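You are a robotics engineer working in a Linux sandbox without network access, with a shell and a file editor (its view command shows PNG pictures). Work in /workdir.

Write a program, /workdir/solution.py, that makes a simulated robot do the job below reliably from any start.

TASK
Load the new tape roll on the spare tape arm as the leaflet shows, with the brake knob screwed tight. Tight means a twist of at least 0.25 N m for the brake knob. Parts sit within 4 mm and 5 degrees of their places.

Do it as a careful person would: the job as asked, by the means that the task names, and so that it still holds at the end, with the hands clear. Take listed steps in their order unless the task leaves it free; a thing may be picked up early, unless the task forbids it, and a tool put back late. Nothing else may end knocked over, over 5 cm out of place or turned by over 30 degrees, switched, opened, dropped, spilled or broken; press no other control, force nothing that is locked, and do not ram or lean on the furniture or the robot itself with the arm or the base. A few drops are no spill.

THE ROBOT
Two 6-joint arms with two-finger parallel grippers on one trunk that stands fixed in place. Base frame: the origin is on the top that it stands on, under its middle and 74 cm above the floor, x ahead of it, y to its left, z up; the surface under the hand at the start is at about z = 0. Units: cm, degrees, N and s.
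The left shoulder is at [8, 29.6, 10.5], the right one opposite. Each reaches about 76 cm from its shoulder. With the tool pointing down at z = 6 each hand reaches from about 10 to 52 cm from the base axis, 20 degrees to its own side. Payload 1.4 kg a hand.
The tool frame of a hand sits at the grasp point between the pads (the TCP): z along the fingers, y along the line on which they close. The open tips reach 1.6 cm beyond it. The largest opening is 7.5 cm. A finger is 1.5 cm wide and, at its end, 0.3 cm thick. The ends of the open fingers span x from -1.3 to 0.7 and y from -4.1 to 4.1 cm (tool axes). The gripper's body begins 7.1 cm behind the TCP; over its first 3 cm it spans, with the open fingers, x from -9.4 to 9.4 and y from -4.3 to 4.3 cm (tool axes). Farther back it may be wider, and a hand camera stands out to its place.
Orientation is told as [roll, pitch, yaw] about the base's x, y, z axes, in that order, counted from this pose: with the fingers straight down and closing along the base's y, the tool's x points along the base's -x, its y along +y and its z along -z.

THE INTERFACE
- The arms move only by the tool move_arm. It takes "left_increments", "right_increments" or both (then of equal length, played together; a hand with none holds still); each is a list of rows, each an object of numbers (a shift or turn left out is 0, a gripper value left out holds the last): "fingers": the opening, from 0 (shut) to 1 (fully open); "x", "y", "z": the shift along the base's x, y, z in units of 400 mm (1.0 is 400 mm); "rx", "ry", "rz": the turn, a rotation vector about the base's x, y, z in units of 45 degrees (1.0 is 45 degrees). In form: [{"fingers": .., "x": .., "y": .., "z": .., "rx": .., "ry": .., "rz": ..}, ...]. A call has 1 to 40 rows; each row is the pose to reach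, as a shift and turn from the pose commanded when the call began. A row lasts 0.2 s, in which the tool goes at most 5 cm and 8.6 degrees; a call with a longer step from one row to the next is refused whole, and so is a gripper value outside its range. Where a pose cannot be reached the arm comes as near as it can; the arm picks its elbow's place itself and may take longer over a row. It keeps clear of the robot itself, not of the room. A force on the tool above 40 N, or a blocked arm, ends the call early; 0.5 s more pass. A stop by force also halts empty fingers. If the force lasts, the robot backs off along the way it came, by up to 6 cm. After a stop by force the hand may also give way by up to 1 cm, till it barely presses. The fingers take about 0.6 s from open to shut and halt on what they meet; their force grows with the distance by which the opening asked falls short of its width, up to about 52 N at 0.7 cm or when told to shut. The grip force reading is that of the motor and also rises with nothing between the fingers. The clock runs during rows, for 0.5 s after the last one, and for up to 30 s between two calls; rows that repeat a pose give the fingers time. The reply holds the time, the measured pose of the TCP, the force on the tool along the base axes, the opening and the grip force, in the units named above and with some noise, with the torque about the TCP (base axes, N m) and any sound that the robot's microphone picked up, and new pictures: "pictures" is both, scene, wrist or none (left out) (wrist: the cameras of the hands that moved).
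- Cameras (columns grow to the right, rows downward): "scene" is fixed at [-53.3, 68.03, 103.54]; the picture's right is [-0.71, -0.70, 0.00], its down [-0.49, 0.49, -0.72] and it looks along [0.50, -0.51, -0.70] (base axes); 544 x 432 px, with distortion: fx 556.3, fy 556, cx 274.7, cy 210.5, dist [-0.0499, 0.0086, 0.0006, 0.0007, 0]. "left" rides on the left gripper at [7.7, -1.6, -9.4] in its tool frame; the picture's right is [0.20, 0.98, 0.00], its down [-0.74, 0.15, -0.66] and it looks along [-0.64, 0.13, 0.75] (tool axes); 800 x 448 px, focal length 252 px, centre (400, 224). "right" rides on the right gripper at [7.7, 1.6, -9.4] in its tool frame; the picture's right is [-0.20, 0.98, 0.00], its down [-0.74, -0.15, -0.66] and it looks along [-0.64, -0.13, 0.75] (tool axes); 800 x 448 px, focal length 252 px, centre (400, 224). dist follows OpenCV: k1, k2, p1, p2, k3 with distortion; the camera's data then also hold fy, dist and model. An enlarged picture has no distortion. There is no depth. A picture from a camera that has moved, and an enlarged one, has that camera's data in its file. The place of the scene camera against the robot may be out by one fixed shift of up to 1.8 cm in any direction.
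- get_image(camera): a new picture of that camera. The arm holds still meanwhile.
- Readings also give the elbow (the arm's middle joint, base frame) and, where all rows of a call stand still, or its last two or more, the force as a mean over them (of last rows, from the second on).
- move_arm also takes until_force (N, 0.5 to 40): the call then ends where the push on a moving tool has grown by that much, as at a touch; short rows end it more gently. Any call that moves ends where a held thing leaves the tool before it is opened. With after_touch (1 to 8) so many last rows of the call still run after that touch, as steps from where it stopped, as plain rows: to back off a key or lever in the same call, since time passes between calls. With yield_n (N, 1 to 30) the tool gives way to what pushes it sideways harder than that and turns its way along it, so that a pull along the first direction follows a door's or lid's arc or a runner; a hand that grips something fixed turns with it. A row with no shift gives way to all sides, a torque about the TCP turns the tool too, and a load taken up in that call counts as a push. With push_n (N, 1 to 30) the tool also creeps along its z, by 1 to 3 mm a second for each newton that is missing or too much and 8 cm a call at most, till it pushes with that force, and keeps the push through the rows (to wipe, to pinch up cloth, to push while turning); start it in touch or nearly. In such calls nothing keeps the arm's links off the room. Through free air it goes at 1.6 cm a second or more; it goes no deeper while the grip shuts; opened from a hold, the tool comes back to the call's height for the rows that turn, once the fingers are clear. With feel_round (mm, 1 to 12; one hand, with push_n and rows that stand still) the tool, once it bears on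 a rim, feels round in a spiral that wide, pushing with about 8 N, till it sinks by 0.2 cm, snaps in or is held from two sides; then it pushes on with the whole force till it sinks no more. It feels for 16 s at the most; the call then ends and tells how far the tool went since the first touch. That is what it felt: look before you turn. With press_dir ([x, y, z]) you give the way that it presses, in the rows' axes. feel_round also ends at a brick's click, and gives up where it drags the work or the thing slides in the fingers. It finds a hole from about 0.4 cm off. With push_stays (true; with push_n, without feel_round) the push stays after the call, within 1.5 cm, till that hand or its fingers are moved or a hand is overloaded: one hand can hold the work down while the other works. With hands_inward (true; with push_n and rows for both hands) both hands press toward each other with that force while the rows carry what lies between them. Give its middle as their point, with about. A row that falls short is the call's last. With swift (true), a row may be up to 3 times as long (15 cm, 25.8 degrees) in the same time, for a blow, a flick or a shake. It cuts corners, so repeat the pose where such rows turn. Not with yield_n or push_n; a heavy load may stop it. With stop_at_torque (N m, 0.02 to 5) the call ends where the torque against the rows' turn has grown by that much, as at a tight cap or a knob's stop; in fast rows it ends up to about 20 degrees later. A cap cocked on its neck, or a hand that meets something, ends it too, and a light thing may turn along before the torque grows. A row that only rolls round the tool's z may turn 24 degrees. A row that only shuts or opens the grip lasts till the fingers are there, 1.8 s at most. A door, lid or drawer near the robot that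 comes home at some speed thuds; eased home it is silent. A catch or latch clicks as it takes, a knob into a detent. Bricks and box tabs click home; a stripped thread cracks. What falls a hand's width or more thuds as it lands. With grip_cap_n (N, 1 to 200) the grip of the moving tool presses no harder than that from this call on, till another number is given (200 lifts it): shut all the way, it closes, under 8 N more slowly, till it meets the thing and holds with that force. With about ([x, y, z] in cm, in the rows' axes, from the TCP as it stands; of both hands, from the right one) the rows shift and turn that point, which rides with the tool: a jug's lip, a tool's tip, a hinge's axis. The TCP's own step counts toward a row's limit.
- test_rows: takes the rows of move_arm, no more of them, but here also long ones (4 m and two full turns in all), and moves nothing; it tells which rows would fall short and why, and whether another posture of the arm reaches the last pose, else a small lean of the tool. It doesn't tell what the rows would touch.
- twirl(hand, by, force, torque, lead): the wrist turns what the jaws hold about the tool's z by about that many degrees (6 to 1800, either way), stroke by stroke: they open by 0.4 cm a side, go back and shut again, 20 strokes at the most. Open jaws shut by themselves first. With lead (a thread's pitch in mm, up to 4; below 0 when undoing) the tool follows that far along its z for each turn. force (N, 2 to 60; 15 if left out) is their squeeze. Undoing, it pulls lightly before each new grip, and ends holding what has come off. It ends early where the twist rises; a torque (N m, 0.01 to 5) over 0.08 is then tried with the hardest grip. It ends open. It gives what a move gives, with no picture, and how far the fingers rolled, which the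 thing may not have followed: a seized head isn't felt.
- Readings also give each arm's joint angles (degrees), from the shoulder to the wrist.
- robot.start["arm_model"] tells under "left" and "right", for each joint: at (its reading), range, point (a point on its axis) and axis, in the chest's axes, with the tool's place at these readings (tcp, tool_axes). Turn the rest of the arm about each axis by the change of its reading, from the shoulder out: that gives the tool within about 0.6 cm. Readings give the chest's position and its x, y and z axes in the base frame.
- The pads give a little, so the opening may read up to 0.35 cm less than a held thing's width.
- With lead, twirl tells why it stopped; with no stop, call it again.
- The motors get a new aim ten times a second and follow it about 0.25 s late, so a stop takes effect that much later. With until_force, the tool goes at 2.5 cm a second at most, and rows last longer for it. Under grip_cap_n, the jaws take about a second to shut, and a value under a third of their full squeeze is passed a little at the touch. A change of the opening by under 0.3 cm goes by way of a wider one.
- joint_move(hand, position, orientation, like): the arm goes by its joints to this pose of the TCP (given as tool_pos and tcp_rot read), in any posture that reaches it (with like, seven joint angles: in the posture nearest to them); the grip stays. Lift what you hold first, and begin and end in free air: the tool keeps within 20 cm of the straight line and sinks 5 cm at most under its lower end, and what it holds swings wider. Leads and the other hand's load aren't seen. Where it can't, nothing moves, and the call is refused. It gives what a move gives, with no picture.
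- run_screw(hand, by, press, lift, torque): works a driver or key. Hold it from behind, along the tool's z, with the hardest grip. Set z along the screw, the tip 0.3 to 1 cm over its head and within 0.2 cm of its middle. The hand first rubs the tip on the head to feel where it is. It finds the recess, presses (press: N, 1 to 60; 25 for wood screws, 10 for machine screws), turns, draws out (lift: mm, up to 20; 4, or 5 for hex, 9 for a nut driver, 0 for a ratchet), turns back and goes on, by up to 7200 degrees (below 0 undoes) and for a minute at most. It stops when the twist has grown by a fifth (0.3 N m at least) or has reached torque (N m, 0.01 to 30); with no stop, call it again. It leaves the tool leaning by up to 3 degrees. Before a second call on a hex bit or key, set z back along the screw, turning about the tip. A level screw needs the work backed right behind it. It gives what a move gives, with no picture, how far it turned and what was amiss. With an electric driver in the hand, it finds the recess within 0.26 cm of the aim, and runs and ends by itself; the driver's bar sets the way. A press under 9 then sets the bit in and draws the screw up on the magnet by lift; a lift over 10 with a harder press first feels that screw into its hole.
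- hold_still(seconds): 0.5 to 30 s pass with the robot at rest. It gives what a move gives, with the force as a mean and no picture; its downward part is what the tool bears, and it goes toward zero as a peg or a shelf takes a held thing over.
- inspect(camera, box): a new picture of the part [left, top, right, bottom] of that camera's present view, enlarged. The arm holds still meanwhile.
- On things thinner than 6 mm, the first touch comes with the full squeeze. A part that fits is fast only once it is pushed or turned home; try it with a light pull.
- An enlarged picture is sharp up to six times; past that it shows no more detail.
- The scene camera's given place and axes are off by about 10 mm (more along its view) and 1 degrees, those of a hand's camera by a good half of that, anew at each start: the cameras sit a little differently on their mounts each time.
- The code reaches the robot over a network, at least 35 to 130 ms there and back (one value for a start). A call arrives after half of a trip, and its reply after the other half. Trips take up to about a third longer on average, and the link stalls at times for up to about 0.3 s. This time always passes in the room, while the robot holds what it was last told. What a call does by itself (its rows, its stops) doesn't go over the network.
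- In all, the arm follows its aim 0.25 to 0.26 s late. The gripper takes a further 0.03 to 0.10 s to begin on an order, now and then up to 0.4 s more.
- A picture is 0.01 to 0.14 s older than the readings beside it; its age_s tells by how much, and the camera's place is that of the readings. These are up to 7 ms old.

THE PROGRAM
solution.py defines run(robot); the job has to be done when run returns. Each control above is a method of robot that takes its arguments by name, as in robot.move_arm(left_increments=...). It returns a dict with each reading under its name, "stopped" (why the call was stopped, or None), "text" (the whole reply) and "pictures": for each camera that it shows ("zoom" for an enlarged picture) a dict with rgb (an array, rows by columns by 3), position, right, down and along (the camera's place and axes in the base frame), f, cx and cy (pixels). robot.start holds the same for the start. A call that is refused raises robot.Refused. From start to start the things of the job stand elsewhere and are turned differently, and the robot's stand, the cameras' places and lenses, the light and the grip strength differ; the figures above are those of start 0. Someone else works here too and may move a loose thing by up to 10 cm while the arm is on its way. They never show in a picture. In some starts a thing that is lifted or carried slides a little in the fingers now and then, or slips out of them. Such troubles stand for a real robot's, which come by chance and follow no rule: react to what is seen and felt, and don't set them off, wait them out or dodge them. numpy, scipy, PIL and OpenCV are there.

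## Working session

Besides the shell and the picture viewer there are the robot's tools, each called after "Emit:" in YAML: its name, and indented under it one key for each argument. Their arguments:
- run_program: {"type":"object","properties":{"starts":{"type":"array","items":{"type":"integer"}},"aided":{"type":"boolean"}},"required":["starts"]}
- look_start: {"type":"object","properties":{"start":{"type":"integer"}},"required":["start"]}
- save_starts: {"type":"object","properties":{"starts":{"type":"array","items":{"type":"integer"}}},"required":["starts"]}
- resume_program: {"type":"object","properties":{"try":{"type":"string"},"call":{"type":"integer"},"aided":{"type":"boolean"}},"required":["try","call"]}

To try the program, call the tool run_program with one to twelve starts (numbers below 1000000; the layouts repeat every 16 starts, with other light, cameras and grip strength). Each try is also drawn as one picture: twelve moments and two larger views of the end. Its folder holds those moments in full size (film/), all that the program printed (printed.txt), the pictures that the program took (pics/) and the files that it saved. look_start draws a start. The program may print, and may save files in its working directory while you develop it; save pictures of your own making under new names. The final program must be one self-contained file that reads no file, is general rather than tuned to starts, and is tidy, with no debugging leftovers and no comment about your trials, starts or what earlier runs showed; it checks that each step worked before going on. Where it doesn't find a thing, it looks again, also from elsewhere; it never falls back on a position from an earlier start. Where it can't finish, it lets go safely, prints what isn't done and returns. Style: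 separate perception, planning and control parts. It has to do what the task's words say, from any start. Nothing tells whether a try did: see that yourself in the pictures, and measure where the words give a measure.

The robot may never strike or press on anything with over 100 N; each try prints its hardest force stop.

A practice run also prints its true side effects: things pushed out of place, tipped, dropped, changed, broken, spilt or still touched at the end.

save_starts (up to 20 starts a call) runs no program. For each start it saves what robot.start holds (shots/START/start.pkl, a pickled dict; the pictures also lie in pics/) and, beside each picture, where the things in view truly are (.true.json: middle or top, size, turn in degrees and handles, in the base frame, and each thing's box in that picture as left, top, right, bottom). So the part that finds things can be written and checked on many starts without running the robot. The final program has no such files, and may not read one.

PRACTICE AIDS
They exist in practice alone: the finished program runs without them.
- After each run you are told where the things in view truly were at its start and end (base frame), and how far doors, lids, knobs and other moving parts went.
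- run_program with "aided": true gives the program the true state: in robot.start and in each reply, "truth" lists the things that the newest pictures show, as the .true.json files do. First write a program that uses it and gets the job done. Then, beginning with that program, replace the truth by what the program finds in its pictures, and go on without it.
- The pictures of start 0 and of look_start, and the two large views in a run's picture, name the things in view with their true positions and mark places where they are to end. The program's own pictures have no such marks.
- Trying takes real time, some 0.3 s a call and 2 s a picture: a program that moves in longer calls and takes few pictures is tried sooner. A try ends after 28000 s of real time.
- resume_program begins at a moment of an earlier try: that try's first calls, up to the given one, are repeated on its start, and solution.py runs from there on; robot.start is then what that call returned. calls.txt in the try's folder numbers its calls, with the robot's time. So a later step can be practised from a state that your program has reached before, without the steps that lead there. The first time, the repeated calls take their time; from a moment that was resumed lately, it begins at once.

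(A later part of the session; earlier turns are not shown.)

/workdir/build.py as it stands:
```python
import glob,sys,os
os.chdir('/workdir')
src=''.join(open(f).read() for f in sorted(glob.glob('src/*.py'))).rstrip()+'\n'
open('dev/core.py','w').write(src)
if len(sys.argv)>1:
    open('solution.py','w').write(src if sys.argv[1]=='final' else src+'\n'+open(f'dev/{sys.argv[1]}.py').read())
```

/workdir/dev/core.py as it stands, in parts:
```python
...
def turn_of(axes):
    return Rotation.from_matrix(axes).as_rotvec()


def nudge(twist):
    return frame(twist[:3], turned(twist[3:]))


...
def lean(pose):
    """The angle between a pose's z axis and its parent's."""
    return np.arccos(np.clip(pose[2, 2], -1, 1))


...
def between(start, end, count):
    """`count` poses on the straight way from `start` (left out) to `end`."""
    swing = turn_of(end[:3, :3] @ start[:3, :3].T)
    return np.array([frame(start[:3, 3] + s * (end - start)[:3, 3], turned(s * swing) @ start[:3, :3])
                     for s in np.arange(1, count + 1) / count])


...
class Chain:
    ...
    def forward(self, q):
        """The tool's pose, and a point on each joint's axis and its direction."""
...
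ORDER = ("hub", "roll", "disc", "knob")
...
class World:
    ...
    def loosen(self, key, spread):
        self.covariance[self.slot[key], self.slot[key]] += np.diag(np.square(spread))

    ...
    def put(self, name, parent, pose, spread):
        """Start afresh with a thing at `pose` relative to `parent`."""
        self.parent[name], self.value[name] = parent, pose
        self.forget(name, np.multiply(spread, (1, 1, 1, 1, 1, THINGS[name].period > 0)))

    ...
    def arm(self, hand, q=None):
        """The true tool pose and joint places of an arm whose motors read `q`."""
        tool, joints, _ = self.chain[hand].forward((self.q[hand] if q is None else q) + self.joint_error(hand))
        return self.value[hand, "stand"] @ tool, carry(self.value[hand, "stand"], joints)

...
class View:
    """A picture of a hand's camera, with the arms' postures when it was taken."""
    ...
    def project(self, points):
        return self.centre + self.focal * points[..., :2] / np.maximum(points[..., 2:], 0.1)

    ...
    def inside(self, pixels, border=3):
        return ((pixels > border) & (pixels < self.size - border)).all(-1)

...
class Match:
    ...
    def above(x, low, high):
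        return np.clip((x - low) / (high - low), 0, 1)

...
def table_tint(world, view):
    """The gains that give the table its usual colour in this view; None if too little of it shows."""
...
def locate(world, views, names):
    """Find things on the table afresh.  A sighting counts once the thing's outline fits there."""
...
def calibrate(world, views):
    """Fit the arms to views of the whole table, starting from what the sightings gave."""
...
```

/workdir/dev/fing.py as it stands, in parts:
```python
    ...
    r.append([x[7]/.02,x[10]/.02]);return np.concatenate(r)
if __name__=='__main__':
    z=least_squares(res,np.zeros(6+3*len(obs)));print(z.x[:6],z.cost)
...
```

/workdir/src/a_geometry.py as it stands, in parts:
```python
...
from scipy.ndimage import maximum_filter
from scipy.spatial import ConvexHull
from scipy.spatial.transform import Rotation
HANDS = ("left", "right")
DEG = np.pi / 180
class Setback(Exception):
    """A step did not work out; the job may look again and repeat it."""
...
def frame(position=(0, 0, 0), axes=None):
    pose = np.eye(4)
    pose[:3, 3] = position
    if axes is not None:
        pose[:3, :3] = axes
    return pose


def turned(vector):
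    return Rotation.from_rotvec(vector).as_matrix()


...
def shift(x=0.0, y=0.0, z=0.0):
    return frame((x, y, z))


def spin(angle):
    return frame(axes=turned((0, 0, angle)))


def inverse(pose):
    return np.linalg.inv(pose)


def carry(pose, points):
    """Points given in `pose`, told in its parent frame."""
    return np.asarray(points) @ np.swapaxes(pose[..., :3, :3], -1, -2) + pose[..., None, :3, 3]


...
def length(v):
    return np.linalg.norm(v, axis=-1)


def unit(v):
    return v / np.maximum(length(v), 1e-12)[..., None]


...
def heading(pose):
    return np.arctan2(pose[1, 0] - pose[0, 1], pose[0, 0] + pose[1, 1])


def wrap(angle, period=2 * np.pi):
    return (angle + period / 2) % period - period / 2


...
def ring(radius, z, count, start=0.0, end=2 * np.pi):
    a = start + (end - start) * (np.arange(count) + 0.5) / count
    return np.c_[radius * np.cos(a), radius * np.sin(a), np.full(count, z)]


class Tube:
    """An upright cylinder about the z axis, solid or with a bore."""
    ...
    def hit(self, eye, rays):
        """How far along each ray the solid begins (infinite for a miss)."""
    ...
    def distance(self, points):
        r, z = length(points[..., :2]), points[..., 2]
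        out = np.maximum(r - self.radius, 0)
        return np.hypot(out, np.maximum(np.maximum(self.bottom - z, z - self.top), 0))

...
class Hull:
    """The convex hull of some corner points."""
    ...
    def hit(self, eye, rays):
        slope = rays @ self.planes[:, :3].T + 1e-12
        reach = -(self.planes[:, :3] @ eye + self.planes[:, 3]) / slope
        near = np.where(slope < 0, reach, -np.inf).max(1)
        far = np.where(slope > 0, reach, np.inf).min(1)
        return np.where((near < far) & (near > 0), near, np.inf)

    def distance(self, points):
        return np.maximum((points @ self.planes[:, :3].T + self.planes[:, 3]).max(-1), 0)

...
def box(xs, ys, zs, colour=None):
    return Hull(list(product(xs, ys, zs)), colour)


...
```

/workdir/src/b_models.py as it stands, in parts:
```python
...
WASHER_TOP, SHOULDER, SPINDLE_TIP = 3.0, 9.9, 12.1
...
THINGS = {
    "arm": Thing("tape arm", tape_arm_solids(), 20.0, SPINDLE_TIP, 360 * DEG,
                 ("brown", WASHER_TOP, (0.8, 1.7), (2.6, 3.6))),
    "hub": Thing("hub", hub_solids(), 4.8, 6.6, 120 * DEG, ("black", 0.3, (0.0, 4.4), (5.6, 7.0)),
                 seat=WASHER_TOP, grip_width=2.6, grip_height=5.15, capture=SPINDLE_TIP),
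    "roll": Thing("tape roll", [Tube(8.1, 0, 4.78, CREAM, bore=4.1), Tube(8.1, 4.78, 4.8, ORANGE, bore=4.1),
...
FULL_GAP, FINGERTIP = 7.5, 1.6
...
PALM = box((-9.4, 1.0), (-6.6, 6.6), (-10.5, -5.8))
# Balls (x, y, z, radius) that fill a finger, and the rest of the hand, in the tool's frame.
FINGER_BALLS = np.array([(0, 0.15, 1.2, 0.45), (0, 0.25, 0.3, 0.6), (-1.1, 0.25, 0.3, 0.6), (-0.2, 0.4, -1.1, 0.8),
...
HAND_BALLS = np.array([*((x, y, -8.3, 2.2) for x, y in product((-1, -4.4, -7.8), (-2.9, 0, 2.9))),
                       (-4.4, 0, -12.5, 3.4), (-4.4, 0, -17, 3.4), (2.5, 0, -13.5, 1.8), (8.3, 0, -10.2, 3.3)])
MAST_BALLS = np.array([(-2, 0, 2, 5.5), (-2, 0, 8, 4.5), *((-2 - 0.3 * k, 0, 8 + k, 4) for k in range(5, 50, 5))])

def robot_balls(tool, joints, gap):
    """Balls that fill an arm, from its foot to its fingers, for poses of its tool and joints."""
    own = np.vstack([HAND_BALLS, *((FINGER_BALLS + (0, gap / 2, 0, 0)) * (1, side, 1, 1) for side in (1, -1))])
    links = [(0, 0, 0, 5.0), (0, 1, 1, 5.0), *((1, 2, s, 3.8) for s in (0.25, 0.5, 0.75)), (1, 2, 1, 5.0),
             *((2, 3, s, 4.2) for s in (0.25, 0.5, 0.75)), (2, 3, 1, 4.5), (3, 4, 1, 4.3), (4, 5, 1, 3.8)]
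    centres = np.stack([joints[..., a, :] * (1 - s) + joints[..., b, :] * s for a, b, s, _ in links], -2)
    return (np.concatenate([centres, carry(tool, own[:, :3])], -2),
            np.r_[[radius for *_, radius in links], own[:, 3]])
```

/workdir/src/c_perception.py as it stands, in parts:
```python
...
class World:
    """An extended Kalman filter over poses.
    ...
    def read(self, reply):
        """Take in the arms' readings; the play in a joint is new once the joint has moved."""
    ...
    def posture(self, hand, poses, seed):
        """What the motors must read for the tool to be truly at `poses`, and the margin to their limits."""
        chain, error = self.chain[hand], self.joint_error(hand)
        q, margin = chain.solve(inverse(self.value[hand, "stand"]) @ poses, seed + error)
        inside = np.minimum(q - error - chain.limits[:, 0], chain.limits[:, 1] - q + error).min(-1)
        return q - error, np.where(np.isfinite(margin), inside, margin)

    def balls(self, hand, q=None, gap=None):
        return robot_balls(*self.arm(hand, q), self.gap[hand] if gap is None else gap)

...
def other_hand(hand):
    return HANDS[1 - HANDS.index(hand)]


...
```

View /workdir/tmp/a.png

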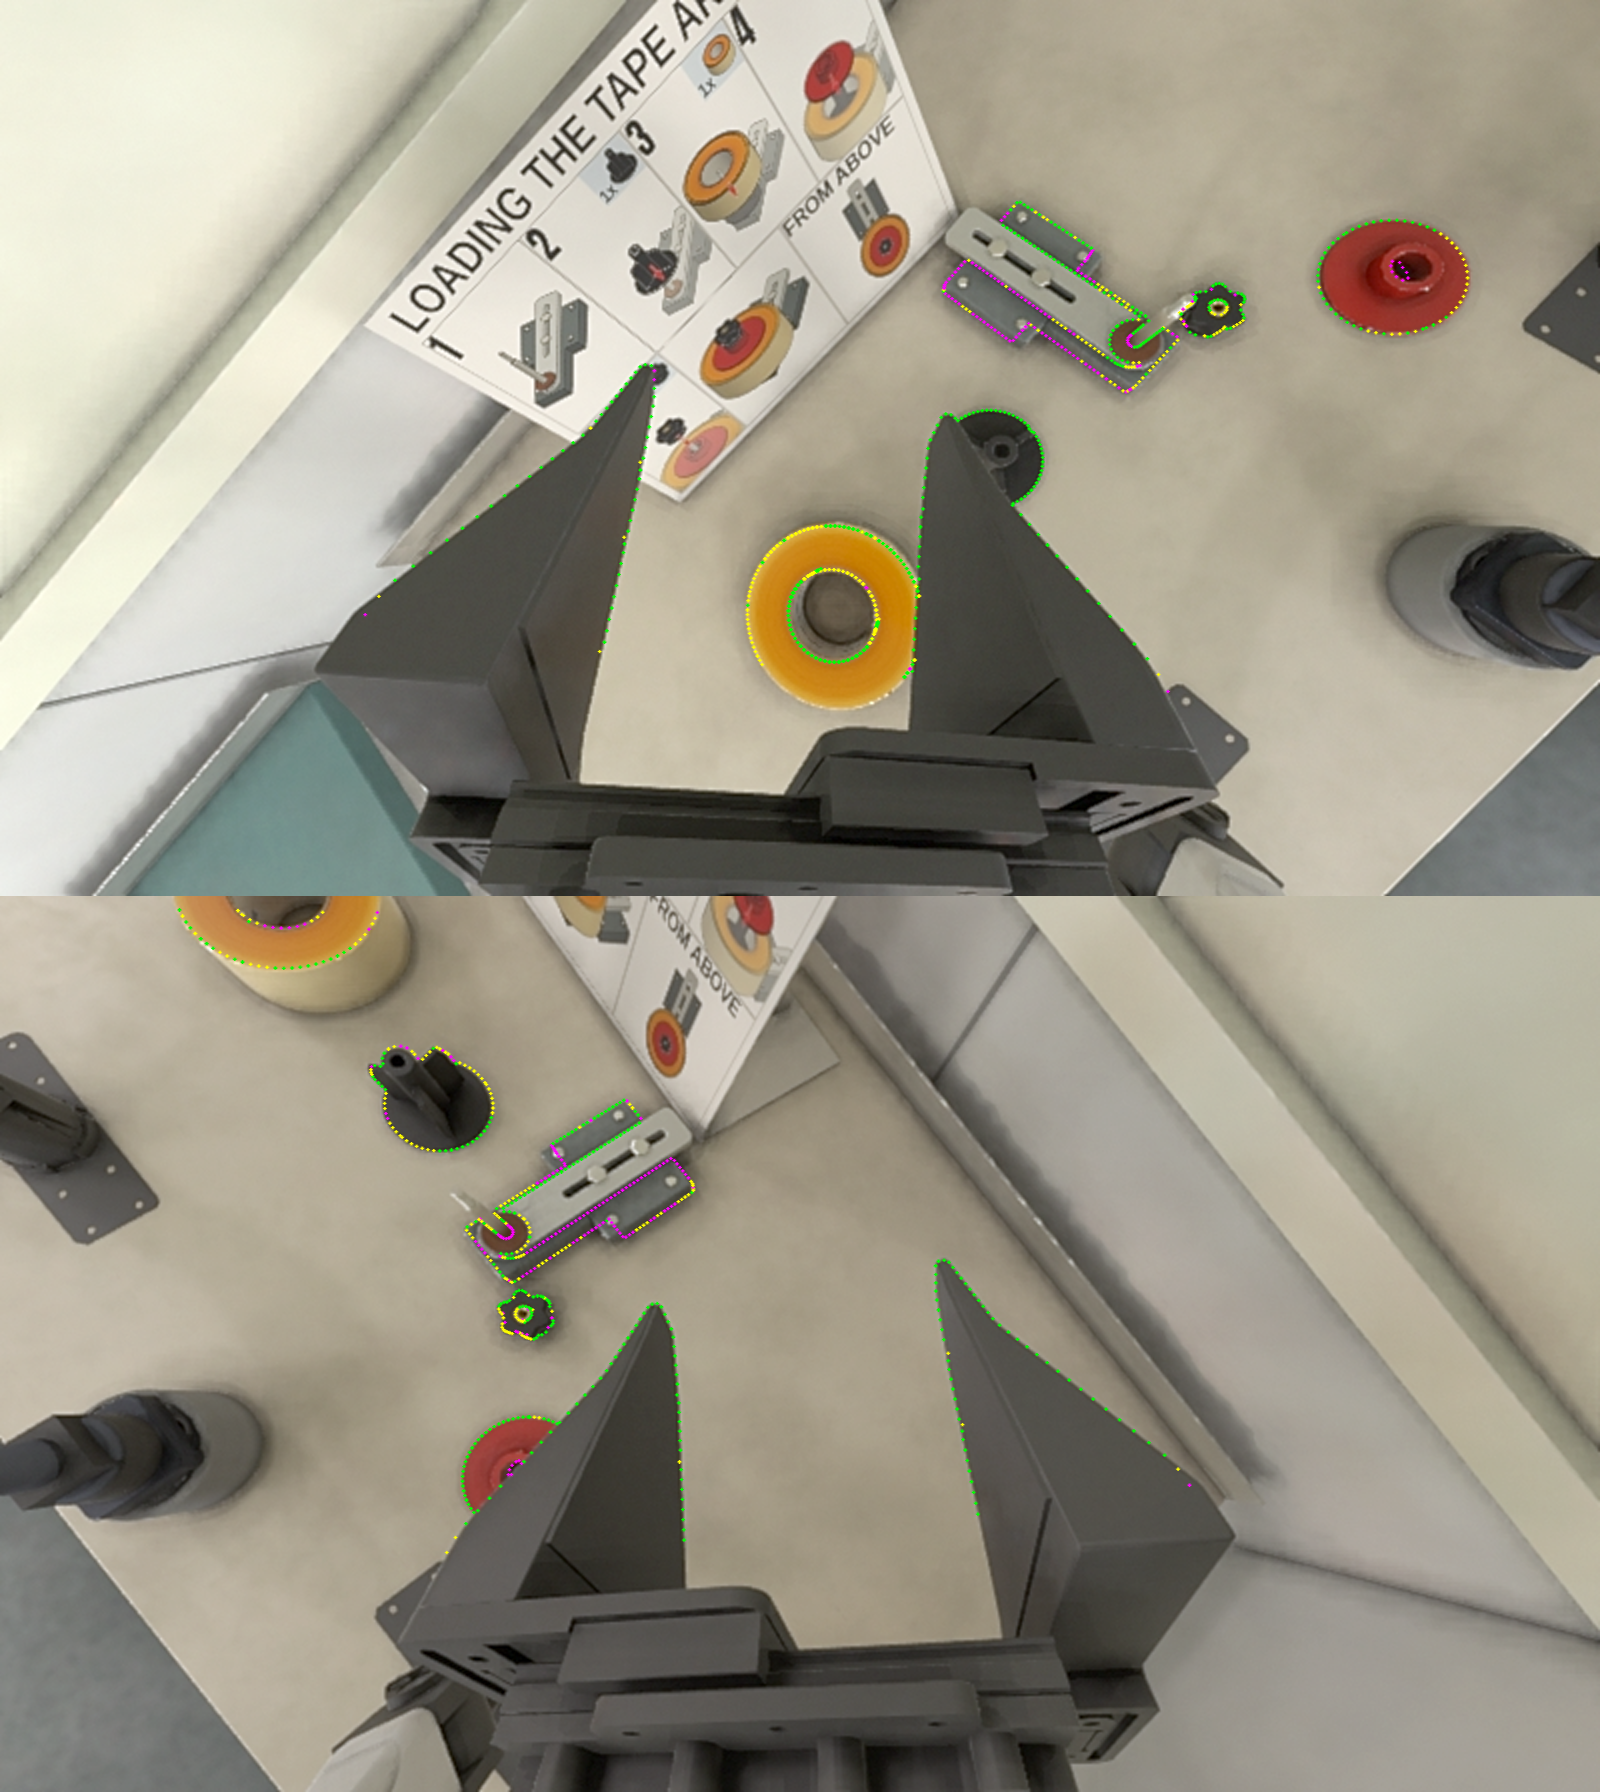

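```bash
cd /workdir/src; cat > d_planning.py <<'EOF'
# ======================================================================================
# Planning: grips, places to look from, and ways that keep clear
# ======================================================================================

SURVEY = np.radians([(turn, -5, 68, 83, 52, 112) for turn in (50, 20, -15, -50)])
WATCH = np.radians((-30, -5, 68, 83, 52, 112))
HOVER = SPINDLE_TIP + 1.6       # height of a part's underside as it comes over the spindle
LIMIT_MARGIN = 3 * DEG
JOINT_COST = np.array([1.0, 1.0, 0.8, 0.6, 0.5, 0.3])

OBSTACLES = {name: [Tube(thing.radius, 0, thing.height)] for name, thing in THINGS.items()}
OBSTACLES["hub"] = [Tube(4.8, 0, 0.3), Tube(3.8, 0, 4.7), Tube(1.3, 0, 6.6)]
OBSTACLES["disc"] = THINGS["disc"].solids
OBSTACLES["arm"] = [box((-2.8, 20), (-3, 3), (0, 3.4)), box((8.3, 17), (-5.5, 5.5), (0, 2.5)), Tube(0.6, 0, SPINDLE_TIP)]


def load_balls(name):
    """Balls that fill a carried part, in its own frame."""
    layers = {"hub": ((4.0, 0.8, 0.85, 16), (2.0, 0.8, 0.85, 8), (0, 0.8, 0.85, 1), (2.0, 3.0, 1.9, 6)),
              "roll": ((6.0, 2.3, 2.4, 16), (7.1, 1.0, 1.1, 24), (4.8, 1.0, 1.1, 16)),
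              "disc": ((4.4, 0.8, 0.85, 16), (2.4, 0.8, 0.85, 9), (0, 1.0, 1.05, 1)),
              "knob": ((1.2, 1.15, 1.2, 6), (0, 1.15, 1.2, 1))}[name]
    return np.vstack([np.c_[ring(r, z, count), np.full(count, size)] for r, z, size, count in layers])


def clearance(world, hand, postures, gap=None, skip=(), others=None, floor=True):
    """For each posture, how far the arm and its load stay from everything else.

    Things named in `skip` don't count.  `others` are the postures of the other arm to keep clear of.
    Without `floor` the fingers and the load may come down to the table.
    """
    tool, joints = world.arm(hand, postures)
    centres, radii = robot_balls(tool, joints, world.gap[hand] if gap is None else gap)
    body, wrist = centres[..., :LINK_BALLS - 4, :], LINK_BALLS
    low = wrist + len(HAND_BALLS)
    for name in [n for n, parent in world.parent.items() if parent == hand]:
        load = load_balls(name)
        centres = np.concatenate([centres, carry(tool @ world.value[name], load[:, :3])], -2)
        radii = np.r_[radii, load[:, 3]]

    def apart(these, other_centres, other_radii):
        gaps = length(centres[..., these, None, :] - other_centres[..., None, :, :]) - other_radii
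        return (gaps - radii[these, None]).min((-1, -2))

    moving = slice(2, None)
    room = [(centres[..., 2] - radii)[..., 2:None if floor else low].min(-1),
            apart(moving, MAST_BALLS[:, :3], MAST_BALLS[:, 3]),
            apart(slice(wrist, None), body[..., :6, :], radii[:6])]
    for q in [None] if others is None else others:
        room.append(apart(moving, *world.balls(other_hand(hand), q)) - 1.0)
    for name, parent in world.parent.items():
        if parent != hand and name not in skip:
            local = carry(inverse(world.pose(name)), centres[..., moving, :])
            room += [(solid.distance(local) - radii[moving]).min(-1) for solid in OBSTACLES[name]]
    return np.min(room, axis=0)


def find_way(world, hand, goal, margin=2.5):
    """Postures from where the arm is to `goal`, joined by joint moves that keep clear."""
    start = world.q[hand]
    ends = np.array([start, goal])
    end_room, end_places = clearance(world, hand, ends), world.arm(hand, ends)[0][:, :3, 3]

    def clear(postures):
        away = length(world.arm(hand, postures)[0][:, None, :3, 3] - end_places)
        return clearance(world, hand, postures) > np.minimum((end_room - 0.3 + 0.12 * away).min(1), margin)

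    def passable(a, b):
        return clear(np.linspace(a, b, int(np.abs(b - a).max() / (1.5 * DEG)) + 3)).all()

    if passable(start, goal):
        return [goal]
    random = np.random.default_rng(1)
    limits = world.chain[hand].limits + (LIMIT_MARGIN, -LIMIT_MARGIN)
    for spread in (0.6, 1.0, 2.0):
        share = np.clip(random.uniform(-0.4, 1.4, (300, 1)), 0, 1)
        nodes = start + share * (goal - start) + spread * random.normal(size=(300, 6)) * np.radians([8, 16, 14, 12, 6, 6])
        nodes = np.clip(nodes, *limits.T)
        nodes = np.vstack([ends, nodes[clear(nodes)][:120]])
        cost = length((nodes[:, None] - nodes) * JOINT_COST) + 0.05
        checked = np.zeros(cost.shape, bool)
        for _ in range(400):
            before = shortest_path(cost, indices=0, return_predecessors=True)[1]
            if before[1] < 0:
                break
            route = [1]
            while route[0] != 0:
                route.insert(0, before[route[0]])
            for a, b in zip(route, route[1:]):
                if not checked[a, b] and not passable(nodes[a], nodes[b]):
                    cost[a, b] = cost[b, a] = np.inf
                    break
                checked[a, b] = checked[b, a] = True
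            else:
                return list(nodes[route[1:]])
    raise Setback(f"no clear way for the {hand} arm")


@dataclass
class Grip:
    """How a hand holds a part: leaning outward by `tilt`, pointing toward `azimuth`."""
    name: str
    hand: str
    tilt: float
    side: int           # the side of the roll's wall that is held
    azimuth: float

    def pose(self, place):
        """The tool's pose when the part stands upright at `place`."""
        thing = THINGS[self.name]
        axes = turned((0, 0, self.azimuth)) @ turned((0, -self.tilt, 0)) @ np.diag([-1.0, 1, -1])
        tip = np.add(place, (0, 0, thing.grip_height)) + self.side * thing.grip_offset * axes[:, 1]
        return frame(tip - FINGERTIP * axes[:, 2], axes)

    def approach(self, place):
        """The pose from which the fingers go straight in."""
        thing = THINGS[self.name]
        return self.pose(place) @ shift(z=-(thing.height - thing.grip_height + 3.0) / np.cos(self.tilt))

    def opening(self):
        return min(THINGS[self.name].grip_width + 2.6, FULL_GAP)


def bearing(world, hand, place):
    """The direction from an arm's foot to a place."""
    dx, dy, _ = place - world.arm(hand)[1][0]
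    return np.arctan2(dy, dx)


def seed_posture(world, hand, place):
    inward = world.chain[hand].axes[0, 2]
    return np.r_[inward * bearing(world, hand, place), np.radians([15, 85, 60, 90, 0])]


def rate_grips(world, grips, place, poses_of, skip):
    """A cost for each grip at `place` (infinite: not possible) and its postures along `poses_of`."""
    hand, name = grips[0].hand, grips[0].name
    q, margin = world.posture(hand, np.array([poses_of(grip) for grip in grips]), seed_posture(world, hand, place))
    margin = margin.min(1)
    room = np.full(len(grips), -np.inf)
    able = margin > LIMIT_MARGIN
    if able.any():
        room[able] = clearance(world, hand, q[able], grips[0].opening(), skip, [WATCH], floor=False).min(1)
    askew = np.abs(wrap(np.array([grip.azimuth for grip in grips]) - bearing(world, hand, place)))
    cost = (askew / (60 * DEG) + 2 * np.maximum(1 - margin / (12 * DEG), 0) + 3 * np.maximum(1 - room / 3, 0)
            + np.maximum(q[..., 2].max(1) * -1 + 45 * DEG, 0))
    return np.where(able & (room > 0.8), cost, np.inf), q


def table_grips(world, name, hand, tilt, side, place):
    """The grips with which a hand can take or leave a part at a place on the table: (cost, grip)."""
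    azimuths = bearing(world, hand, place) + np.radians(np.arange(-105, 106, 15))
    if name == "knob":
        valley = heading(world.pose(name))
        azimuths = azimuths[7] + wrap(valley - azimuths[7], 60 * DEG) + np.radians([-120, -60, 0, 60, 120])
    grips = [Grip(name, hand, tilt, side, azimuth) for azimuth in azimuths]
    cost, _ = rate_grips(world, grips, place, lambda g: [g.pose(place), shift(z=2) @ g.pose(place), g.approach(place)],
                         [name])
    return cost.min(), grips[cost.argmin()]


def spindle_grips(world, name, hand, tilt, side):
    """The best grip with which a hand can lower a part onto the spindle: (cost, grip)."""
    foot = world.pose("arm")[:3, 3]
    azimuths = bearing(world, hand, foot) + np.radians(np.arange(-60, 61, 7.5))
    grips = [Grip(name, hand, tilt, side, azimuth) for azimuth in azimuths]
    heights = (HOVER + 1.5 * (name == "roll"), THINGS[name].seat - 0.5)
    cost, _ = rate_grips(world, grips, foot, lambda g: [g.pose(foot + (0, 0, z)) for z in heights],
                         [n for n, parent in world.parent.items() if parent == "arm"] + [name, "arm"])
    if name == "roll":
        from_gap = np.abs(wrap(azimuths + side * 90 * DEG + 8 * DEG * -side - heading(world.pose("hub")) - 60 * DEG, 120 * DEG))
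        cost += np.where(from_gap < 22 * DEG, from_gap / (20 * DEG), np.inf)
    return cost.min(), grips[cost.argmin()]


def grip_styles(name, hands=HANDS):
    """(cost, hand, tilt, side) for every way of holding a part."""
    return [(abs(tilt - 20) / 15, hand, tilt * DEG, side) for hand in hands for tilt in range(5, 50, 5)
            for side in ((1, -1) if THINGS[name].grip_offset else (1,))]


def plan_transfer(world, name):
    """The grips at the table and at the spindle with which one hand can mount a part; None if none can."""
    place = world.pose(name)[:3, 3]
    plans = []
    for cost, *style in grip_styles(name):
        mount_cost, at_spindle = spindle_grips(world, name, *style)
        if np.isfinite(mount_cost):
            take_cost, at_table = table_grips(world, name, *style, place)
            plans.append((cost + mount_cost + take_cost, at_table, at_spindle))
    cost, *grips = min(plans, key=lambda plan: plan[0], default=(np.inf,))
    return grips if np.isfinite(cost) else None


def viewpoint(world, hand, points, elevation, others=None, across=None, unlike=()):
    """A posture from which a hand's camera has `points` in clear sight, from about `elevation`.

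    It keeps clear of the other arm at `others`, looks across the level direction `across`,
    and stays away from the camera places in `unlike`.
    """
    random = np.random.default_rng(2)
    q = random.uniform(*np.radians([(-70, -70, 40, -20, 45, -110), (110, 45, 140, 84, 135, 110)]), (30000, 6))
    mount = world.value[hand, "mount"]
    tool = world.arm(hand, q)[0]
    eyes = (tool @ mount)[:, :3, 3]
    sight = np.mean(points, 0) - eyes
    rise = np.arcsin(-unit(sight)[:, 2])
    cost = (np.abs(rise - elevation) / (12 * DEG) + np.abs(length(sight) - 22) / 6
            + length((q - world.q[hand]) * JOINT_COST) / 1.5)
    if across is not None:
        cost += 3 * np.abs(unit(sight[:, :2]) @ unit(across[:2]))
    for eye in unlike:
        cost += 10 * (length(eyes - eye) < 8)
    in_tool = np.einsum("npi,nij->npj", points - tool[:, None, :3, 3], tool[:, :3, :3])
    seen = carry(inverse(mount), in_tool)
    framed = np.flatnonzero((np.abs(seen[..., :2]) < seen[..., 2:] * (1.35, 0.8)).all((1, 2)))
    framed = framed[np.argsort(cost[framed])][:1500]
    rays = (in_tool[framed] - mount[:3, 3]).reshape(-1, 3)
    hidden = np.isfinite(HAND_SHADE.hit(mount[:3, 3], rays)).reshape(len(framed), -1).any(1)
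    best = framed[~hidden][:200]
    for other in [None] if others is None else others:
        centres, radii = (column[:LINK_BALLS + len(HAND_BALLS)] for column in world.balls(other_hand(hand), other))
        lines = points - eyes[best, None]
        share = np.clip(np.einsum("npi,nbi->npb", lines, centres - eyes[best, None]) / (lines ** 2).sum(-1)[..., None], 0, 1)
        miss = length(eyes[best, None, None] + share[..., None] * lines[:, :, None] - centres)
        cost[best] += 4 * (miss < radii).any(2).mean(1)
    best = best[clearance(world, hand, q[best], others=others) > 4]
    if not len(best):
        raise Setback(f"no place for the {hand} camera to look from")
    return q[best[cost[best].argmin()]]


EOF
cd /workdir; python - <<'EOF'
s=open('src/a_geometry.py').read()
s=s.replace('from scipy.spatial import','from scipy.sparse.csgraph import shortest_path\nfrom scipy.spatial import')
open('src/a_geometry.py','w').write(s)
s=open('src/b_models.py').read()
s=s.replace('''# Balls (x, y''','''HAND_SHADE = Hull([*product((1.2, -1), (-4.6, 4.6), (2.2,)), *product((1.5, -9.4), (-7, 7), (-5, -10.5))])
# Balls (x, y''')
s=s.replace('''

def robot_balls''','''
# Balls along the links: from one joint toward another, the share of that way, the radius.
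LINKS = [(0, 0, 0, 5.0), (0, 1, 1, 5.0), *((1, 2, s, 3.8) for s in (0.25, 0.5, 0.75)), (1, 2, 1, 5.0),
         *((2, 3, s, 4.2) for s in (0.25, 0.5, 0.75)), (2, 3, 1, 4.5), (3, 4, 1, 4.3), (4, 5, 1, 3.8)]
LINK_BALLS = len(LINKS)


def robot_balls''')
s=s.replace('''    links = [(0, 0, 0, 5.0), (0, 1, 1, 5.0), *((1, 2, s, 3.8) for s in (0.25, 0.5, 0.75)), (1, 2, 1, 5.0),
             *((2, 3, s, 4.2) for s in (0.25, 0.5, 0.75)), (2, 3, 1, 4.5), (3, 4, 1, 4.3), (4, 5, 1, 3.8)]
''','').replace('in links]','in LINKS]')
open('src/b_models.py','w').write(s)
EOF
python build.py; cd dev; cat > t_plan.py <<'EOF'
import pickle,time,numpy as np,core as C,json,glob,sys
np.set_printoptions(precision=0,suppress=True,linewidth=170)
SP={0:-5,1:-15,2:15,3:10,4:0,5:-10,6:0,7:-20,8:-10,9:5,10:15,11:-15,12:20,13:-5,14:-15,15:0}
def world(i,sp=None):
    st=pickle.load(open(f'../shots/{i}/start.pkl','rb'));w=C.World(st)
    for f in glob.glob(f'../shots/{i}/pics/*.true.json'):
        d=json.load(open(f));d=d if isinstance(d,list) else d['things']
        for x in d:
            n=x['name'].split()[-1]
            if n in C.THINGS: w.put(n,None,C.shift(*x['centre'][:2])@C.spin(np.radians(x['yaw'])),np.zeros(6))
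    w.put('arm',None,C.shift(31,SP[i] if sp is None else sp),np.zeros(6));w.q={h:C.WATCH.copy() for h in C.HANDS};return w
if __name__=='__main__':
  for i in range(16):
    w=world(i);out=[];t=time.time()
    for n in C.ORDER:
        p=C.plan_transfer(w,n)
        if p: a,b=p;out.append(f"{n} {a.hand[0]} t{a.tilt/C.DEG:.0f} s{a.side} {C.wrap(a.azimuth-C.bearing(w,a.hand,w.pose(n)[:3,3]))/C.DEG:.0f} {C.wrap(b.azimuth-C.bearing(w,a.hand,w.pose('arm')[:3,3]))/C.DEG:.0f}")
        else: out.append(n+' NONE')
        w.put(n,'arm',C.shift(z=C.THINGS[n].seat),np.zeros(6))
    print(i,SP[i],' | '.join(out),round(time.time()-t,1))
EOF
python t_plan.py
```

```text
0 -5 hub l t25 s1 0 0 | roll l t20 s1 -30 30 | disc r t20 s1 30 0 | knob l t30 s1 -3 0 3.0
1 -15 hub r t20 s1 -45 0 | roll r t20 s-1 0 -7 | disc r t20 s1 0 0 | knob NONE 2.8
2 15 hub l t20 s1 0 0 | roll l t20 s1 0 7 | disc l t20 s1 -15 0 | knob r t30 s1 -9 0 2.8
3 10 hub r t30 s1 0 0 | roll l t20 s1 0 15 | disc r t25 s1 0 0 | knob l t20 s1 2 0 2.6
4 0 hub l t20 s1 0 0 | roll l t20 s1 0 30 | disc l t20 s1 0 0 | knob NONE 2.9
5 -10 hub l t30 s1 0 0 | roll r t20 s-1 -15 -7 | disc r t20 s1 0 0 | knob NONE 2.8
6 0 hub l t20 s1 0 0 | roll l t20 s1 -15 30 | disc r t20 s1 -30 0 | knob r t20 s1 -24 0 2.3
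7 -20 hub r t20 s1 0 0 | roll r t20 s-1 -15 0 | disc r t20 s1 0 0 | knob l t35 s1 43 0 2.6
8 -10 hub r t20 s1 0 0 | roll r t35 s-1 0 -15 | disc r t20 s1 -45 0 | knob r t20 s1 34 0 3.1
9 5 hub l t25 s1 0 0 | roll l t20 s1 0 22 | disc r t20 s1 0 0 | knob l t30 s1 52 0 2.5
10 15 hub l t20 s1 0 0 | roll l t20 s1 0 7 | disc l t20 s1 15 0 | knob l t15 s1 21 0 3.0
11 -15 hub r t20 s1 45 0 | roll r t20 s-1 0 -7 | disc r t20 s1 0 0 | knob l t35 s1 38 0 3.2
12 20 hub l t20 s1 0 0 | roll l t20 s1 -15 0 | disc l t20 s1 -30 0 | knob NONE 2.7
13 -5 hub l t25 s1 0 0 | roll r t20 s-1 0 -22 | disc r t20 s1 -30 0 | knob r t20 s1 -54 0 2.9
14 -15 hub r t20 s1 0 0 | roll r t20 s-1 -15 -7 | disc r t20 s1 0 0 | knob NONE 3.0
15 0 hub l t20 s1 0 0 | roll l t20 s1 0 30 | disc r t20 s1 -30 0 | knob r t35 s1 -14 0 2.6
```

```bash
cd /workdir/src; cat > e_control.py <<'EOF'
# ======================================================================================
# Control: moving the arms and taking pictures
# ======================================================================================

DITHER = np.radians([0.6, 1.0, -1.0, 1.0, 0.8, 0.7])


class Stopped(Setback):
    """The robot ended a move early."""


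class Arm:
    """Drives one arm through postures (as its motors read them) and keeps track of its command."""

    def __init__(self, rig, hand):
        self.rig, self.world, self.hand = rig, rig.world, hand
        self.chain = self.world.chain[hand]
        self.aim = self.world.q[hand].copy()    # the posture it is told to have
        self.sag = np.zeros(6)                  # what a load adds to that
        self.opening = FULL_GAP

    def play(self, postures, **options):
        """One row for each posture."""
        for first in range(0, len(postures), 40):
            aims = np.asarray(postures[first:first + 40]) - self.sag
            start, poses = self.chain.forward(self.aim)[0], self.chain.forward(aims)[0]
            steps = np.c_[(poses - start)[:, :3, 3] / 40, turn_of(poses[:, :3, :3] @ start[:3, :3].T) / (45 * DEG)]
            rows = [dict(zip(("x", "y", "z", "rx", "ry", "rz"), step), fingers=self.opening / FULL_GAP)
                    for step in steps.tolist()]
            reply = self.rig.call("move_arm", **{self.hand + "_increments": rows}, **options)
            self.aim = aims[-1]
            if reply["stopped"] or "out of reach" in reply["text"]:
                self.aim = self.world.q[self.hand] - self.sag
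                raise Stopped(f"the {self.hand} arm stopped: {reply['stopped'] or 'out of reach'}")

    def resting(self):
        """The posture it would come to if its joints had no friction."""
        return self.aim + self.sag

    def glide(self, postures, pace=3.5):
        """Through the postures by joint moves, at `pace` cm a row at most, easing in and out."""
        corners = [self.resting(), *postures]
        dense = np.vstack([corners[0], *(np.linspace(a, b, 31)[1:] for a, b in zip(corners, corners[1:]))])
        poses = self.chain.forward(dense)[0]
        swing = length(turn_of(poses[1:, :3, :3] @ np.swapaxes(poses[:-1, :3, :3], 1, 2)))
        rows = np.r_[0, np.cumsum(np.maximum(length(np.diff(poses[:, :3, 3], axis=0)), swing / (1.9 * DEG)) / pace + 1e-9)]
        speed = np.minimum(np.arange(1, int(rows[-1]) + 4), 3.0)
        progress = np.cumsum(np.minimum(speed, speed[::-1])) if len(speed) > 5 else np.cumsum(np.ones(len(speed)))
        self.play(np.array([np.interp(progress / progress[-1] * rows[-1], rows, column) for column in dense.T]).T)

    def travel(self, goal):
        self.glide(find_way(self.world, self.hand, goal), 2.5 if self.rig.load(self.hand) else 4.0)

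    def postures(self, poses):
        q, margin = self.world.posture(self.hand, np.asarray(poses), self.resting())
        if np.min(margin) < 0:
            raise Setback(f"the {self.hand} arm cannot reach there")
        return q

    def pose(self):
        """Where the tool truly is."""
        return self.world.pose(self.hand)

    def aimed_pose(self):
        return self.world.arm(self.hand, self.resting())[0]

    def slide(self, pose, pace=1.0):
        """Take the tool straight to a true pose."""
        self.glide(self.postures(between(self.aimed_pose(), pose, 6)), pace)

    def settle(self, strength=1.6):
        """Shake the friction out of the joints with a fading dither, and learn where the arm rests."""
        fade = strength * np.r_[np.linspace(1, 0, 9) * (-1) ** np.arange(9), 0]
        self.play(self.resting() + fade[:, None] * DITHER)
        if self.rig.load(self.hand):
            self.sag = self.world.q[self.hand] - self.aim
        else:
            self.aim, self.sag = self.world.q[self.hand].copy(), np.zeros(6)

    def set_fingers(self, opening, **options):
        self.opening = opening
        self.play([self.resting()] * 5, **options)


class Rig:
    """The robot, with every reply passed on to the filter."""

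    def __init__(self, robot):
        self.robot, self.reply = robot, robot.start
        self.world = World(robot.start)
        self.arms = {hand: Arm(self, hand) for hand in HANDS}
        self.tint = dict.fromkeys(HANDS, 1.0)

    def call(self, control, **arguments):
        try:
            self.reply = getattr(self.robot, control)(**arguments)
        except self.robot.Refused as refusal:
            raise Setback(f"{control} was refused: {refusal}") from refusal
        self.world.read(self.reply)
        return self.reply

    def load(self, hand):
        return next((name for name, parent in self.world.parent.items() if parent == hand), None)

    def wide_view(self, hand):
        picture = self.robot.get_image(camera=hand)["pictures"][hand]
        tint = table_tint(self.world, View(hand, picture, self.reply))
        if tint is not None:
            self.tint[hand] = tint
        return View(hand, picture, self.reply, self.tint[hand])

    def close_view(self, hand, points):
        """An enlarged picture of some points; None if the camera does not face them."""
        lens = self.robot.start["pictures"][hand]
        whole = View(hand, lens, self.reply)
        seen = carry(inverse(self.world.pose(whole.camera)), points)
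        pixels = whole.project(seen[seen[:, 2] > 3])
        if not whole.inside(pixels).any():
            return None
        low, high = np.clip([pixels.min(0), pixels.max(0)], 0, whole.size)
        half = whole.size / 2 * np.clip(((high - low + 12) / whole.size).max(), 1 / 6, 1)
        middle = np.clip((low + high) / 2, half, whole.size - half)
        picture = self.robot.inspect(camera=hand, box=np.r_[middle - half, middle + half].round().astype(int).tolist())
        return View(hand, picture["pictures"]["zoom"], self.reply, self.tint[hand])


EOF
cat > f_job.py <<'EOF'
# ======================================================================================
# The job
# ======================================================================================

def extent(world, name, margin=0.6):
    """Points that enclose a thing (of the tape arm: its spindle and what lies round its foot)."""
    thing = THINGS[name]
    if name == "arm":
        local = np.vstack([ring(4.0 + margin, 0, 8), ring(margin, SPINDLE_TIP + margin, 4)])
    else:
        local = np.vstack([ring(thing.radius + margin, z, 12) for z in (-margin, thing.height + margin)])
    return carry(world.pose(name), local)


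def leave_start(rig):
    for arm in rig.arms.values():
        arm.slide(shift(-6, 0, 8) @ arm.aimed_pose() @ nudge(np.r_[0, 0, 0, 0, -15 * DEG, 0]), 2.0)
    for arm in rig.arms.values():
        arm.glide([np.radians((-10, -25, 85, 80, 90, 0))], 4.0)


def sweep(rig):
    """Wide views of the whole table from above."""
    views = []
    for hand, arm in rig.arms.items():
        for posture in SURVEY:
            arm.travel(posture)
            views.append(rig.wide_view(hand))
            track(rig.world, views[-1], hand)
            views[-1].slopes.clear()
        arm.travel(WATCH)
    return views


def survey(rig):
    views = sweep(rig)
    missing = locate(rig.world, views, ("roll", "disc", "arm", "hub", "knob"))
    calibrate(rig.world, views)
    rig.world.read(rig.reply)
    return missing


def study(rig, hand, names, any_turn=False):
    """Enlarge some things in a hand's camera and refine them; tells for each what `track` found."""
    view = rig.close_view(hand, np.vstack([extent(rig.world, name) for name in names]))
    return [view and track(rig.world, view, name, any_turn) for name in names]


EOF
cd ..; cat > dev/devlog.py <<'EOF'
import pickle,time,sys,traceback
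sys.path.insert(0,'/workdir/dev')
np.set_printoptions(precision=2,suppress=True,linewidth=200)
class Log:
    def __init__(s,robot):
        s.r=robot;s.start=robot.start;s.Refused=robot.Refused;s.f=open('log.pkl','wb');s.n=0;s.truth={};s.put('start',{},robot.start)
    def put(s,n,k,r):
        r=dict(r);r['pictures']={c:dict(p,rgb=cv2.imencode('.png',p['rgb'],[cv2.IMWRITE_PNG_COMPRESSION,1])[1]) for c,p in r.get('pictures',{}).items()}
        for t in r.get('truth') or []: s.truth[t['name'].split()[-1]]=t
        pickle.dump((n,k,r),s.f);s.f.flush()
    def __getattr__(s,n):
        def f(**k):
            r=getattr(s.r,n)(**k);s.n+=1;s.put(n,k,r);return r
        return f
_track,_match=track,match_outline
VIEWS=open('views.pkl','wb');LAST=[];QUIET=[True]
def match_outline(w,v,k,*a):
    m=_match(w,v,k,*a);LAST.append(m);return m
def track(w,v,key,*a,**k):
    LAST.clear();before=w.pose(key);r=_track(w,v,key,*a,**k);ms=[m for m in LAST if m]
    if ms and not QUIET[0]:
        m=max(ms,key=lambda m:m.quality)
        print(f'      [{RIG[0].robot.n}] {v.hand} x{v.focal/251.6:.1f} {key} {r} n{m.count} q{m.quality:.2f}',m.twist[:3],np.degrees(m.twist[3:]))
    if ms: pickle.dump(dict(n=RIG[0].robot.n,hand=v.hand,key=key,ok=r,reply=v.reply['time_s'],value=w.value,parent=w.parent,q=w.q,gap=w.gap,tint=RIG[0].tint[v.hand],focal=v.focal),VIEWS);VIEWS.flush()
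    return r
RIG=[]
_Rig=Rig
def Rig(robot):
    RIG.append(_Rig(Log(robot)));return RIG[0]
def tell(rig,name):
    t=rig.robot.truth.get(name);P=rig.world.pose(name);A=rig.world.pose('arm')
    c=carry(inverse(A)@P,[(0,0,THINGS[name].height/2)])[0]
    print(f'   {name}: est rel spindle',c,'lean %.1f'%(lean(P)/DEG),'yaw %.0f'%(heading(P)/DEG),'| truth',t and (t['centre'],t['tilt'],t['yaw'],t['foot_top_z']))
def feel(arm,tag=''):
    r=arm.rig.reply;h=arm.hand;D=arm.pose();A=arm.aimed_pose()
    print(f'   {tag} t{r["time_s"]} z {D[2,3]:.2f} lag',(D-A)[:3,3],np.degrees(turn_of(D[:3,:3]@A[:3,:3].T)),'F',r.get(h+'_mean force',r[h+'_wrist_force']),'M',r[h+'_wrist_torque'],'gap',r[h+'_finger_gap'],r[h+'_grip_force'],
          [l for l in r['text'].split('\n') if not l.startswith(('left_','right_','time_s','chest','left joints','right joints'))] or '')
EOF
cat > dev/exp1_body.py <<'EOF'
def take(rig,grip):
    w=rig.world;arm=rig.arms[grip.hand];name=grip.name;hand=grip.hand
    arm.set_fingers(grip.opening())
    place=lambda:w.pose(name)[:3,3]
    arm.travel(w.posture(hand,grip.approach(place()),seed_posture(w,hand,place()))[0]);arm.settle()
    v=rig.wide_view(hand)
    for k in (hand,*w.parent): track(w,v,k)
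    study(rig,hand,[name],True);tell(rig,name)
    if name=='knob': grip.azimuth+=wrap(heading(w.pose(name))-grip.azimuth,60*DEG)
    arm.slide(grip.approach(place()));arm.slide(grip.pose(place())@shift(z=-.4));arm.settle(1.2);study(rig,hand,[name])
    arm.slide(grip.pose(place()));feel(arm,'down');arm.set_fingers(0);feel(arm,'shut')
    w.put(name,hand,inverse(arm.pose())@w.pose(name),(.25,.25,.25,3*DEG,3*DEG,4*DEG))
    arm.slide(shift(z=2)@arm.aimed_pose());feel(arm,'lift');arm.slide(shift(z=3)@arm.aimed_pose());feel(arm,'lift');arm.settle();feel(arm,'settled');print('   sag',arm.sag/DEG)
    study(rig,hand,[name]);tell(rig,name);print('   in hand',w.value[name][:3,3])
def goal(w,grip,z):
    P=w.pose(grip.name);foot=w.pose('arm')[:3,3];held=w.value[grip.name]
    nominal=grip.pose(foot+(0,0,z))@held
    return frame(foot+(0,0,z),turned((0,0,heading(nominal))))@inverse(held)
def mount(rig,grip):
    w=rig.world;arm=rig.arms[grip.hand];name=grip.name;hand=grip.hand;o=other_hand(hand);foot=w.pose('arm')[:3,3];thing=THINGS[name]
    arm.travel(w.posture(hand,goal(w,grip,HOVER),seed_posture(w,hand,foot))[0]);feel(arm,'hover');arm.settle();print('   sag',arm.sag/DEG)
    way=arm.postures([goal(w,grip,z) for z in (HOVER,9,thing.seat)])
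    pts=np.vstack([ring(min(thing.radius,5),z,6) for z in (thing.seat,HOVER+thing.height*.7)])+foot
    rig.arms[o].travel(viewpoint(w,o,pts,22*DEG,way,foot-w.pose((hand,'mount'))[:3,3]));print('   observer',w.q[o]/DEG,w.pose((o,'mount'))[:3,3])
    on=[n for n,p in w.parent.items() if p=='arm']
    v=rig.wide_view(o)
    for k in w.parent: track(w,v,k)
    for z in (HOVER,thing.capture+.8,thing.capture+.8):
        arm.slide(goal(w,grip,z));arm.settle(1.6 if z==HOVER else 1.2);w.loosen(name,(.03,.03,.03,.005,.005,.005))
        study(rig,hand,[name]);study(rig,hand,['arm',*on]);study(rig,o,['arm',*on]);study(rig,o,[name]);tell(rig,name)
    z=thing.capture+.8
    while z>thing.seat-.9:
        z-=.6 if z>thing.capture-1.5 else 1.0
        arm.slide(goal(w,grip,z),.4);feel(arm,'aim %.1f'%z)
        if (arm.pose()-arm.aimed_pose())[2,3]>1.3: break
    w.loosen(name,(.2,.2,.2,.03,.03,.03));study(rig,o,[name]);tell(rig,name)
    if name=='knob': return
    arm.sag[:]=0;arm.glide([w.q[hand]]);feel(arm,'unloaded')
    arm.set_fingers(thing.grip_width+(.7 if name=='roll' else 2));feel(arm,'open')
    w.put(name,'arm',inverse(w.pose('arm'))@frame(foot+(0,0,thing.seat),turned((0,0,heading(w.pose(name))))),(.1,.1,.3,.02,.02,.1))
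    arm.slide(goal_free(arm,HOVER+thing.grip_height+1.5));arm.set_fingers(7.5)
    study(rig,o,[name]);study(rig,hand,[name]);tell(rig,name)
    for a in rig.arms.values(): a.travel(WATCH)
def goal_free(arm,z):
    P=arm.aimed_pose();P[2,3]=z;return P
def run(robot):
    rig=Rig(robot);w=rig.world;leave_start(rig);print(survey(rig));QUIET[0]=False
    for n in w.parent: tell(rig,n)
    print(w.pose('arm')[:3,3])
    for name in ORDER:
        a,b=plan_transfer(w,name);print(a,b);take(rig,a);mount(rig,b)
EOF
cat > build.py <<'EOF'
import glob,sys,os
os.chdir('/workdir')
src=''.join(open(f).read() for f in sorted(glob.glob('src/*.py'))).rstrip()+'\n'
open('dev/core.py','w').write(src)
if len(sys.argv)>1:
    open('solution.py','w').write(src if sys.argv[1]=='final' else src+''.join('\n'+open(f'dev/{n}.py').read() for n in sys.argv[1:]))
EOF
python build.py devlog exp1_body; python -c "import ast;ast.parse(open('solution.py').read())"
```

```text
(no output)
```

Emit:
run_program:
  starts: [6]
  aided: true

```text
start 6: the program ran to its end; ended at 554 s after 229 calls; force stops 0; side effects: ta knob is still touched; picture: runs/009_start6/film.png
truly, at the start (base frame, cm): ribbed roll hub middle [13.2, -11.1, 3.3], turned 151.0 degrees; new sealer tape roll middle [21.8, 14.0, 2.4], turned 0.0 degrees; keeper disc middle [27.8, -23.3, 1.0], turned 22.0 degrees; brake knob middle [41.0, -13.9, 1.2], turned 61.0 degrees; leaflet middle [53.4, 33.3, 13.3], turned -107.0 degrees
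truly, at the end (base frame, cm): ribbed roll hub middle [31.0, 0.0, 6.4], turned -179.0 degrees; new sealer tape roll middle [31.1, 0.0, 5.9], turned -30.0 degrees; keeper disc middle [31.0, 0.1, 9.3], turned 101.0 degrees; brake knob middle [31.0, 0.0, 12.2], turned 81.0 degrees; leaflet middle [53.4, 33.3, 13.3], turned -107.0 degrees
  0.3   0.15] [-0.12  0.11  0.05]
   knob: est rel spindle [-0.15 -0.01 14.9 ] lean 0.1 yaw -10 | truth ([30.9, 0.1, 14.8], 1, 81.0, [13.6, 16.0])
      [214] right x3.4 knob True n129 q0.65 [-0.04 -0.06  0.04] [ 0.06 -0.04 -0.05]
      [215] right x2.0 arm True n49 q0.79 [ 0.01  0.1  -0.17] [-0.02  0.11  0.22]
      [215] right x2.0 roll True n85 q0.96 [-0.02  0.02 -0.02] [-0.09 -0.06  0.01]
      [215] right x2.0 disc False n81 q0.42 [-0.04  0.04  0.04] [-0.04  0.09  0.01]
      [216] left x2.0 arm True n34 q0.78 [ 0.03 -0.07 -0.06] [ 0.02 -0.11 -0.09]
      [216] left x2.0 roll True n113 q0.92 [ 0.02  0.01 -0.01] [0.   0.02 0.01]
      [216] left x2.0 disc False n87 q0.24 [0.11 0.09 0.06] [-0.42  0.25  0.  ]
      [217] left x3.9 knob True n75 q0.65 [-0.13  0.26  0.06] [-0.07  0.09  0.14]
   knob: est rel spindle [ 0.02  0.15 14.13] lean 0.2 yaw -10 | truth ([31.0, 0.2, 14.0], 1, 81.0, [12.8, 15.2])
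      [220] right x3.4 knob True n129 q0.65 [-0.04 -0.07  0.06] [ 0.06 -0.07 -0.08]
      [221] right x2.0 arm True n49 q0.77 [ 0.09  0.04 -0.13] [0.09 0.08 0.06]
      [221] right x2.0 roll True n86 q0.96 [ 0.01  0.04 -0.05] [-0.07 -0.03 -0.01]
      [221] right x2.0 disc False n82 q0.35 [-0.14  0.06  0.1 ] [0.13 0.04 0.01]
      [222] left x2.0 arm True n34 q0.76 [-0.01 -0.06 -0.02] [ 0.04 -0.03 -0.1 ]
      [222] left x2.0 roll True n115 q0.93 [ 0.03  0.01 -0.03] [0.03 0.04 0.01]
      [222] left x2.0 disc False n87 q0.19 [0.11 0.09 0.09] [-0.36  0.32  0.01]
      [223] left x3.9 knob True n75 q0.66 [-0.14  0.24  0.1 ] [-0.05  0.05  0.07]
   knob: est rel spindle [ 0.05  0.07 14.13] lean 0.1 yaw -10 | truth ([31.1, 0.1, 14.0], 1, 82.0, [12.8, 15.2])
   aim 12.3 t547.6 z 14.83 lag [-0.04 -0.1  -0.14] [-0.39  0.32 -0.08] F [1.6, 1.7, 2.0] M [-0.08, 0.0, 0.02] gap 4.59 49.7 
   aim 11.7 t549.0 z 14.20 lag [-0.02 -0.09 -0.17] [-0.45  0.38 -0.06] F [1.7, 1.6, 0.4] M [-0.09, 0.02, 0.0] gap 4.59 49.2 
   aim 11.1 t550.4 z 13.87 lag [-0.02 -0.05  0.1 ] [-0.02  0.29  0.03] F [3.7, 3.3, 3.7] M [-0.26, 0.15, 0.04] gap 4.59 50.1 
   aim 10.5 t551.8 z 13.83 lag [-0.02 -0.05  0.65] [ 0.31  0.03 -0.06] F [2.6, 1.7, 6.9] M [-0.27, 0.19, 0.04] gap 4.59 50.1 
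   aim 9.5 t553.4 z 13.73 lag [-0.05 -0.04  1.55] [ 1.2  -0.78  0.02] F [1.3, 1.1, 10.1] M [-0.23, 0.22, 0.02] gap 4.59 50.1 
      [229] left x4.3 knob False n60 q0.51 [-0.18  0.22  0.28] [0.27 1.23 1.29]
   knob: est rel spindle [-0.07  0.06 12.22] lean 1.4 yaw -10 | truth ([31.0, 0.0, 12.2], 0, 81.0, [11.0, 13.4])
```

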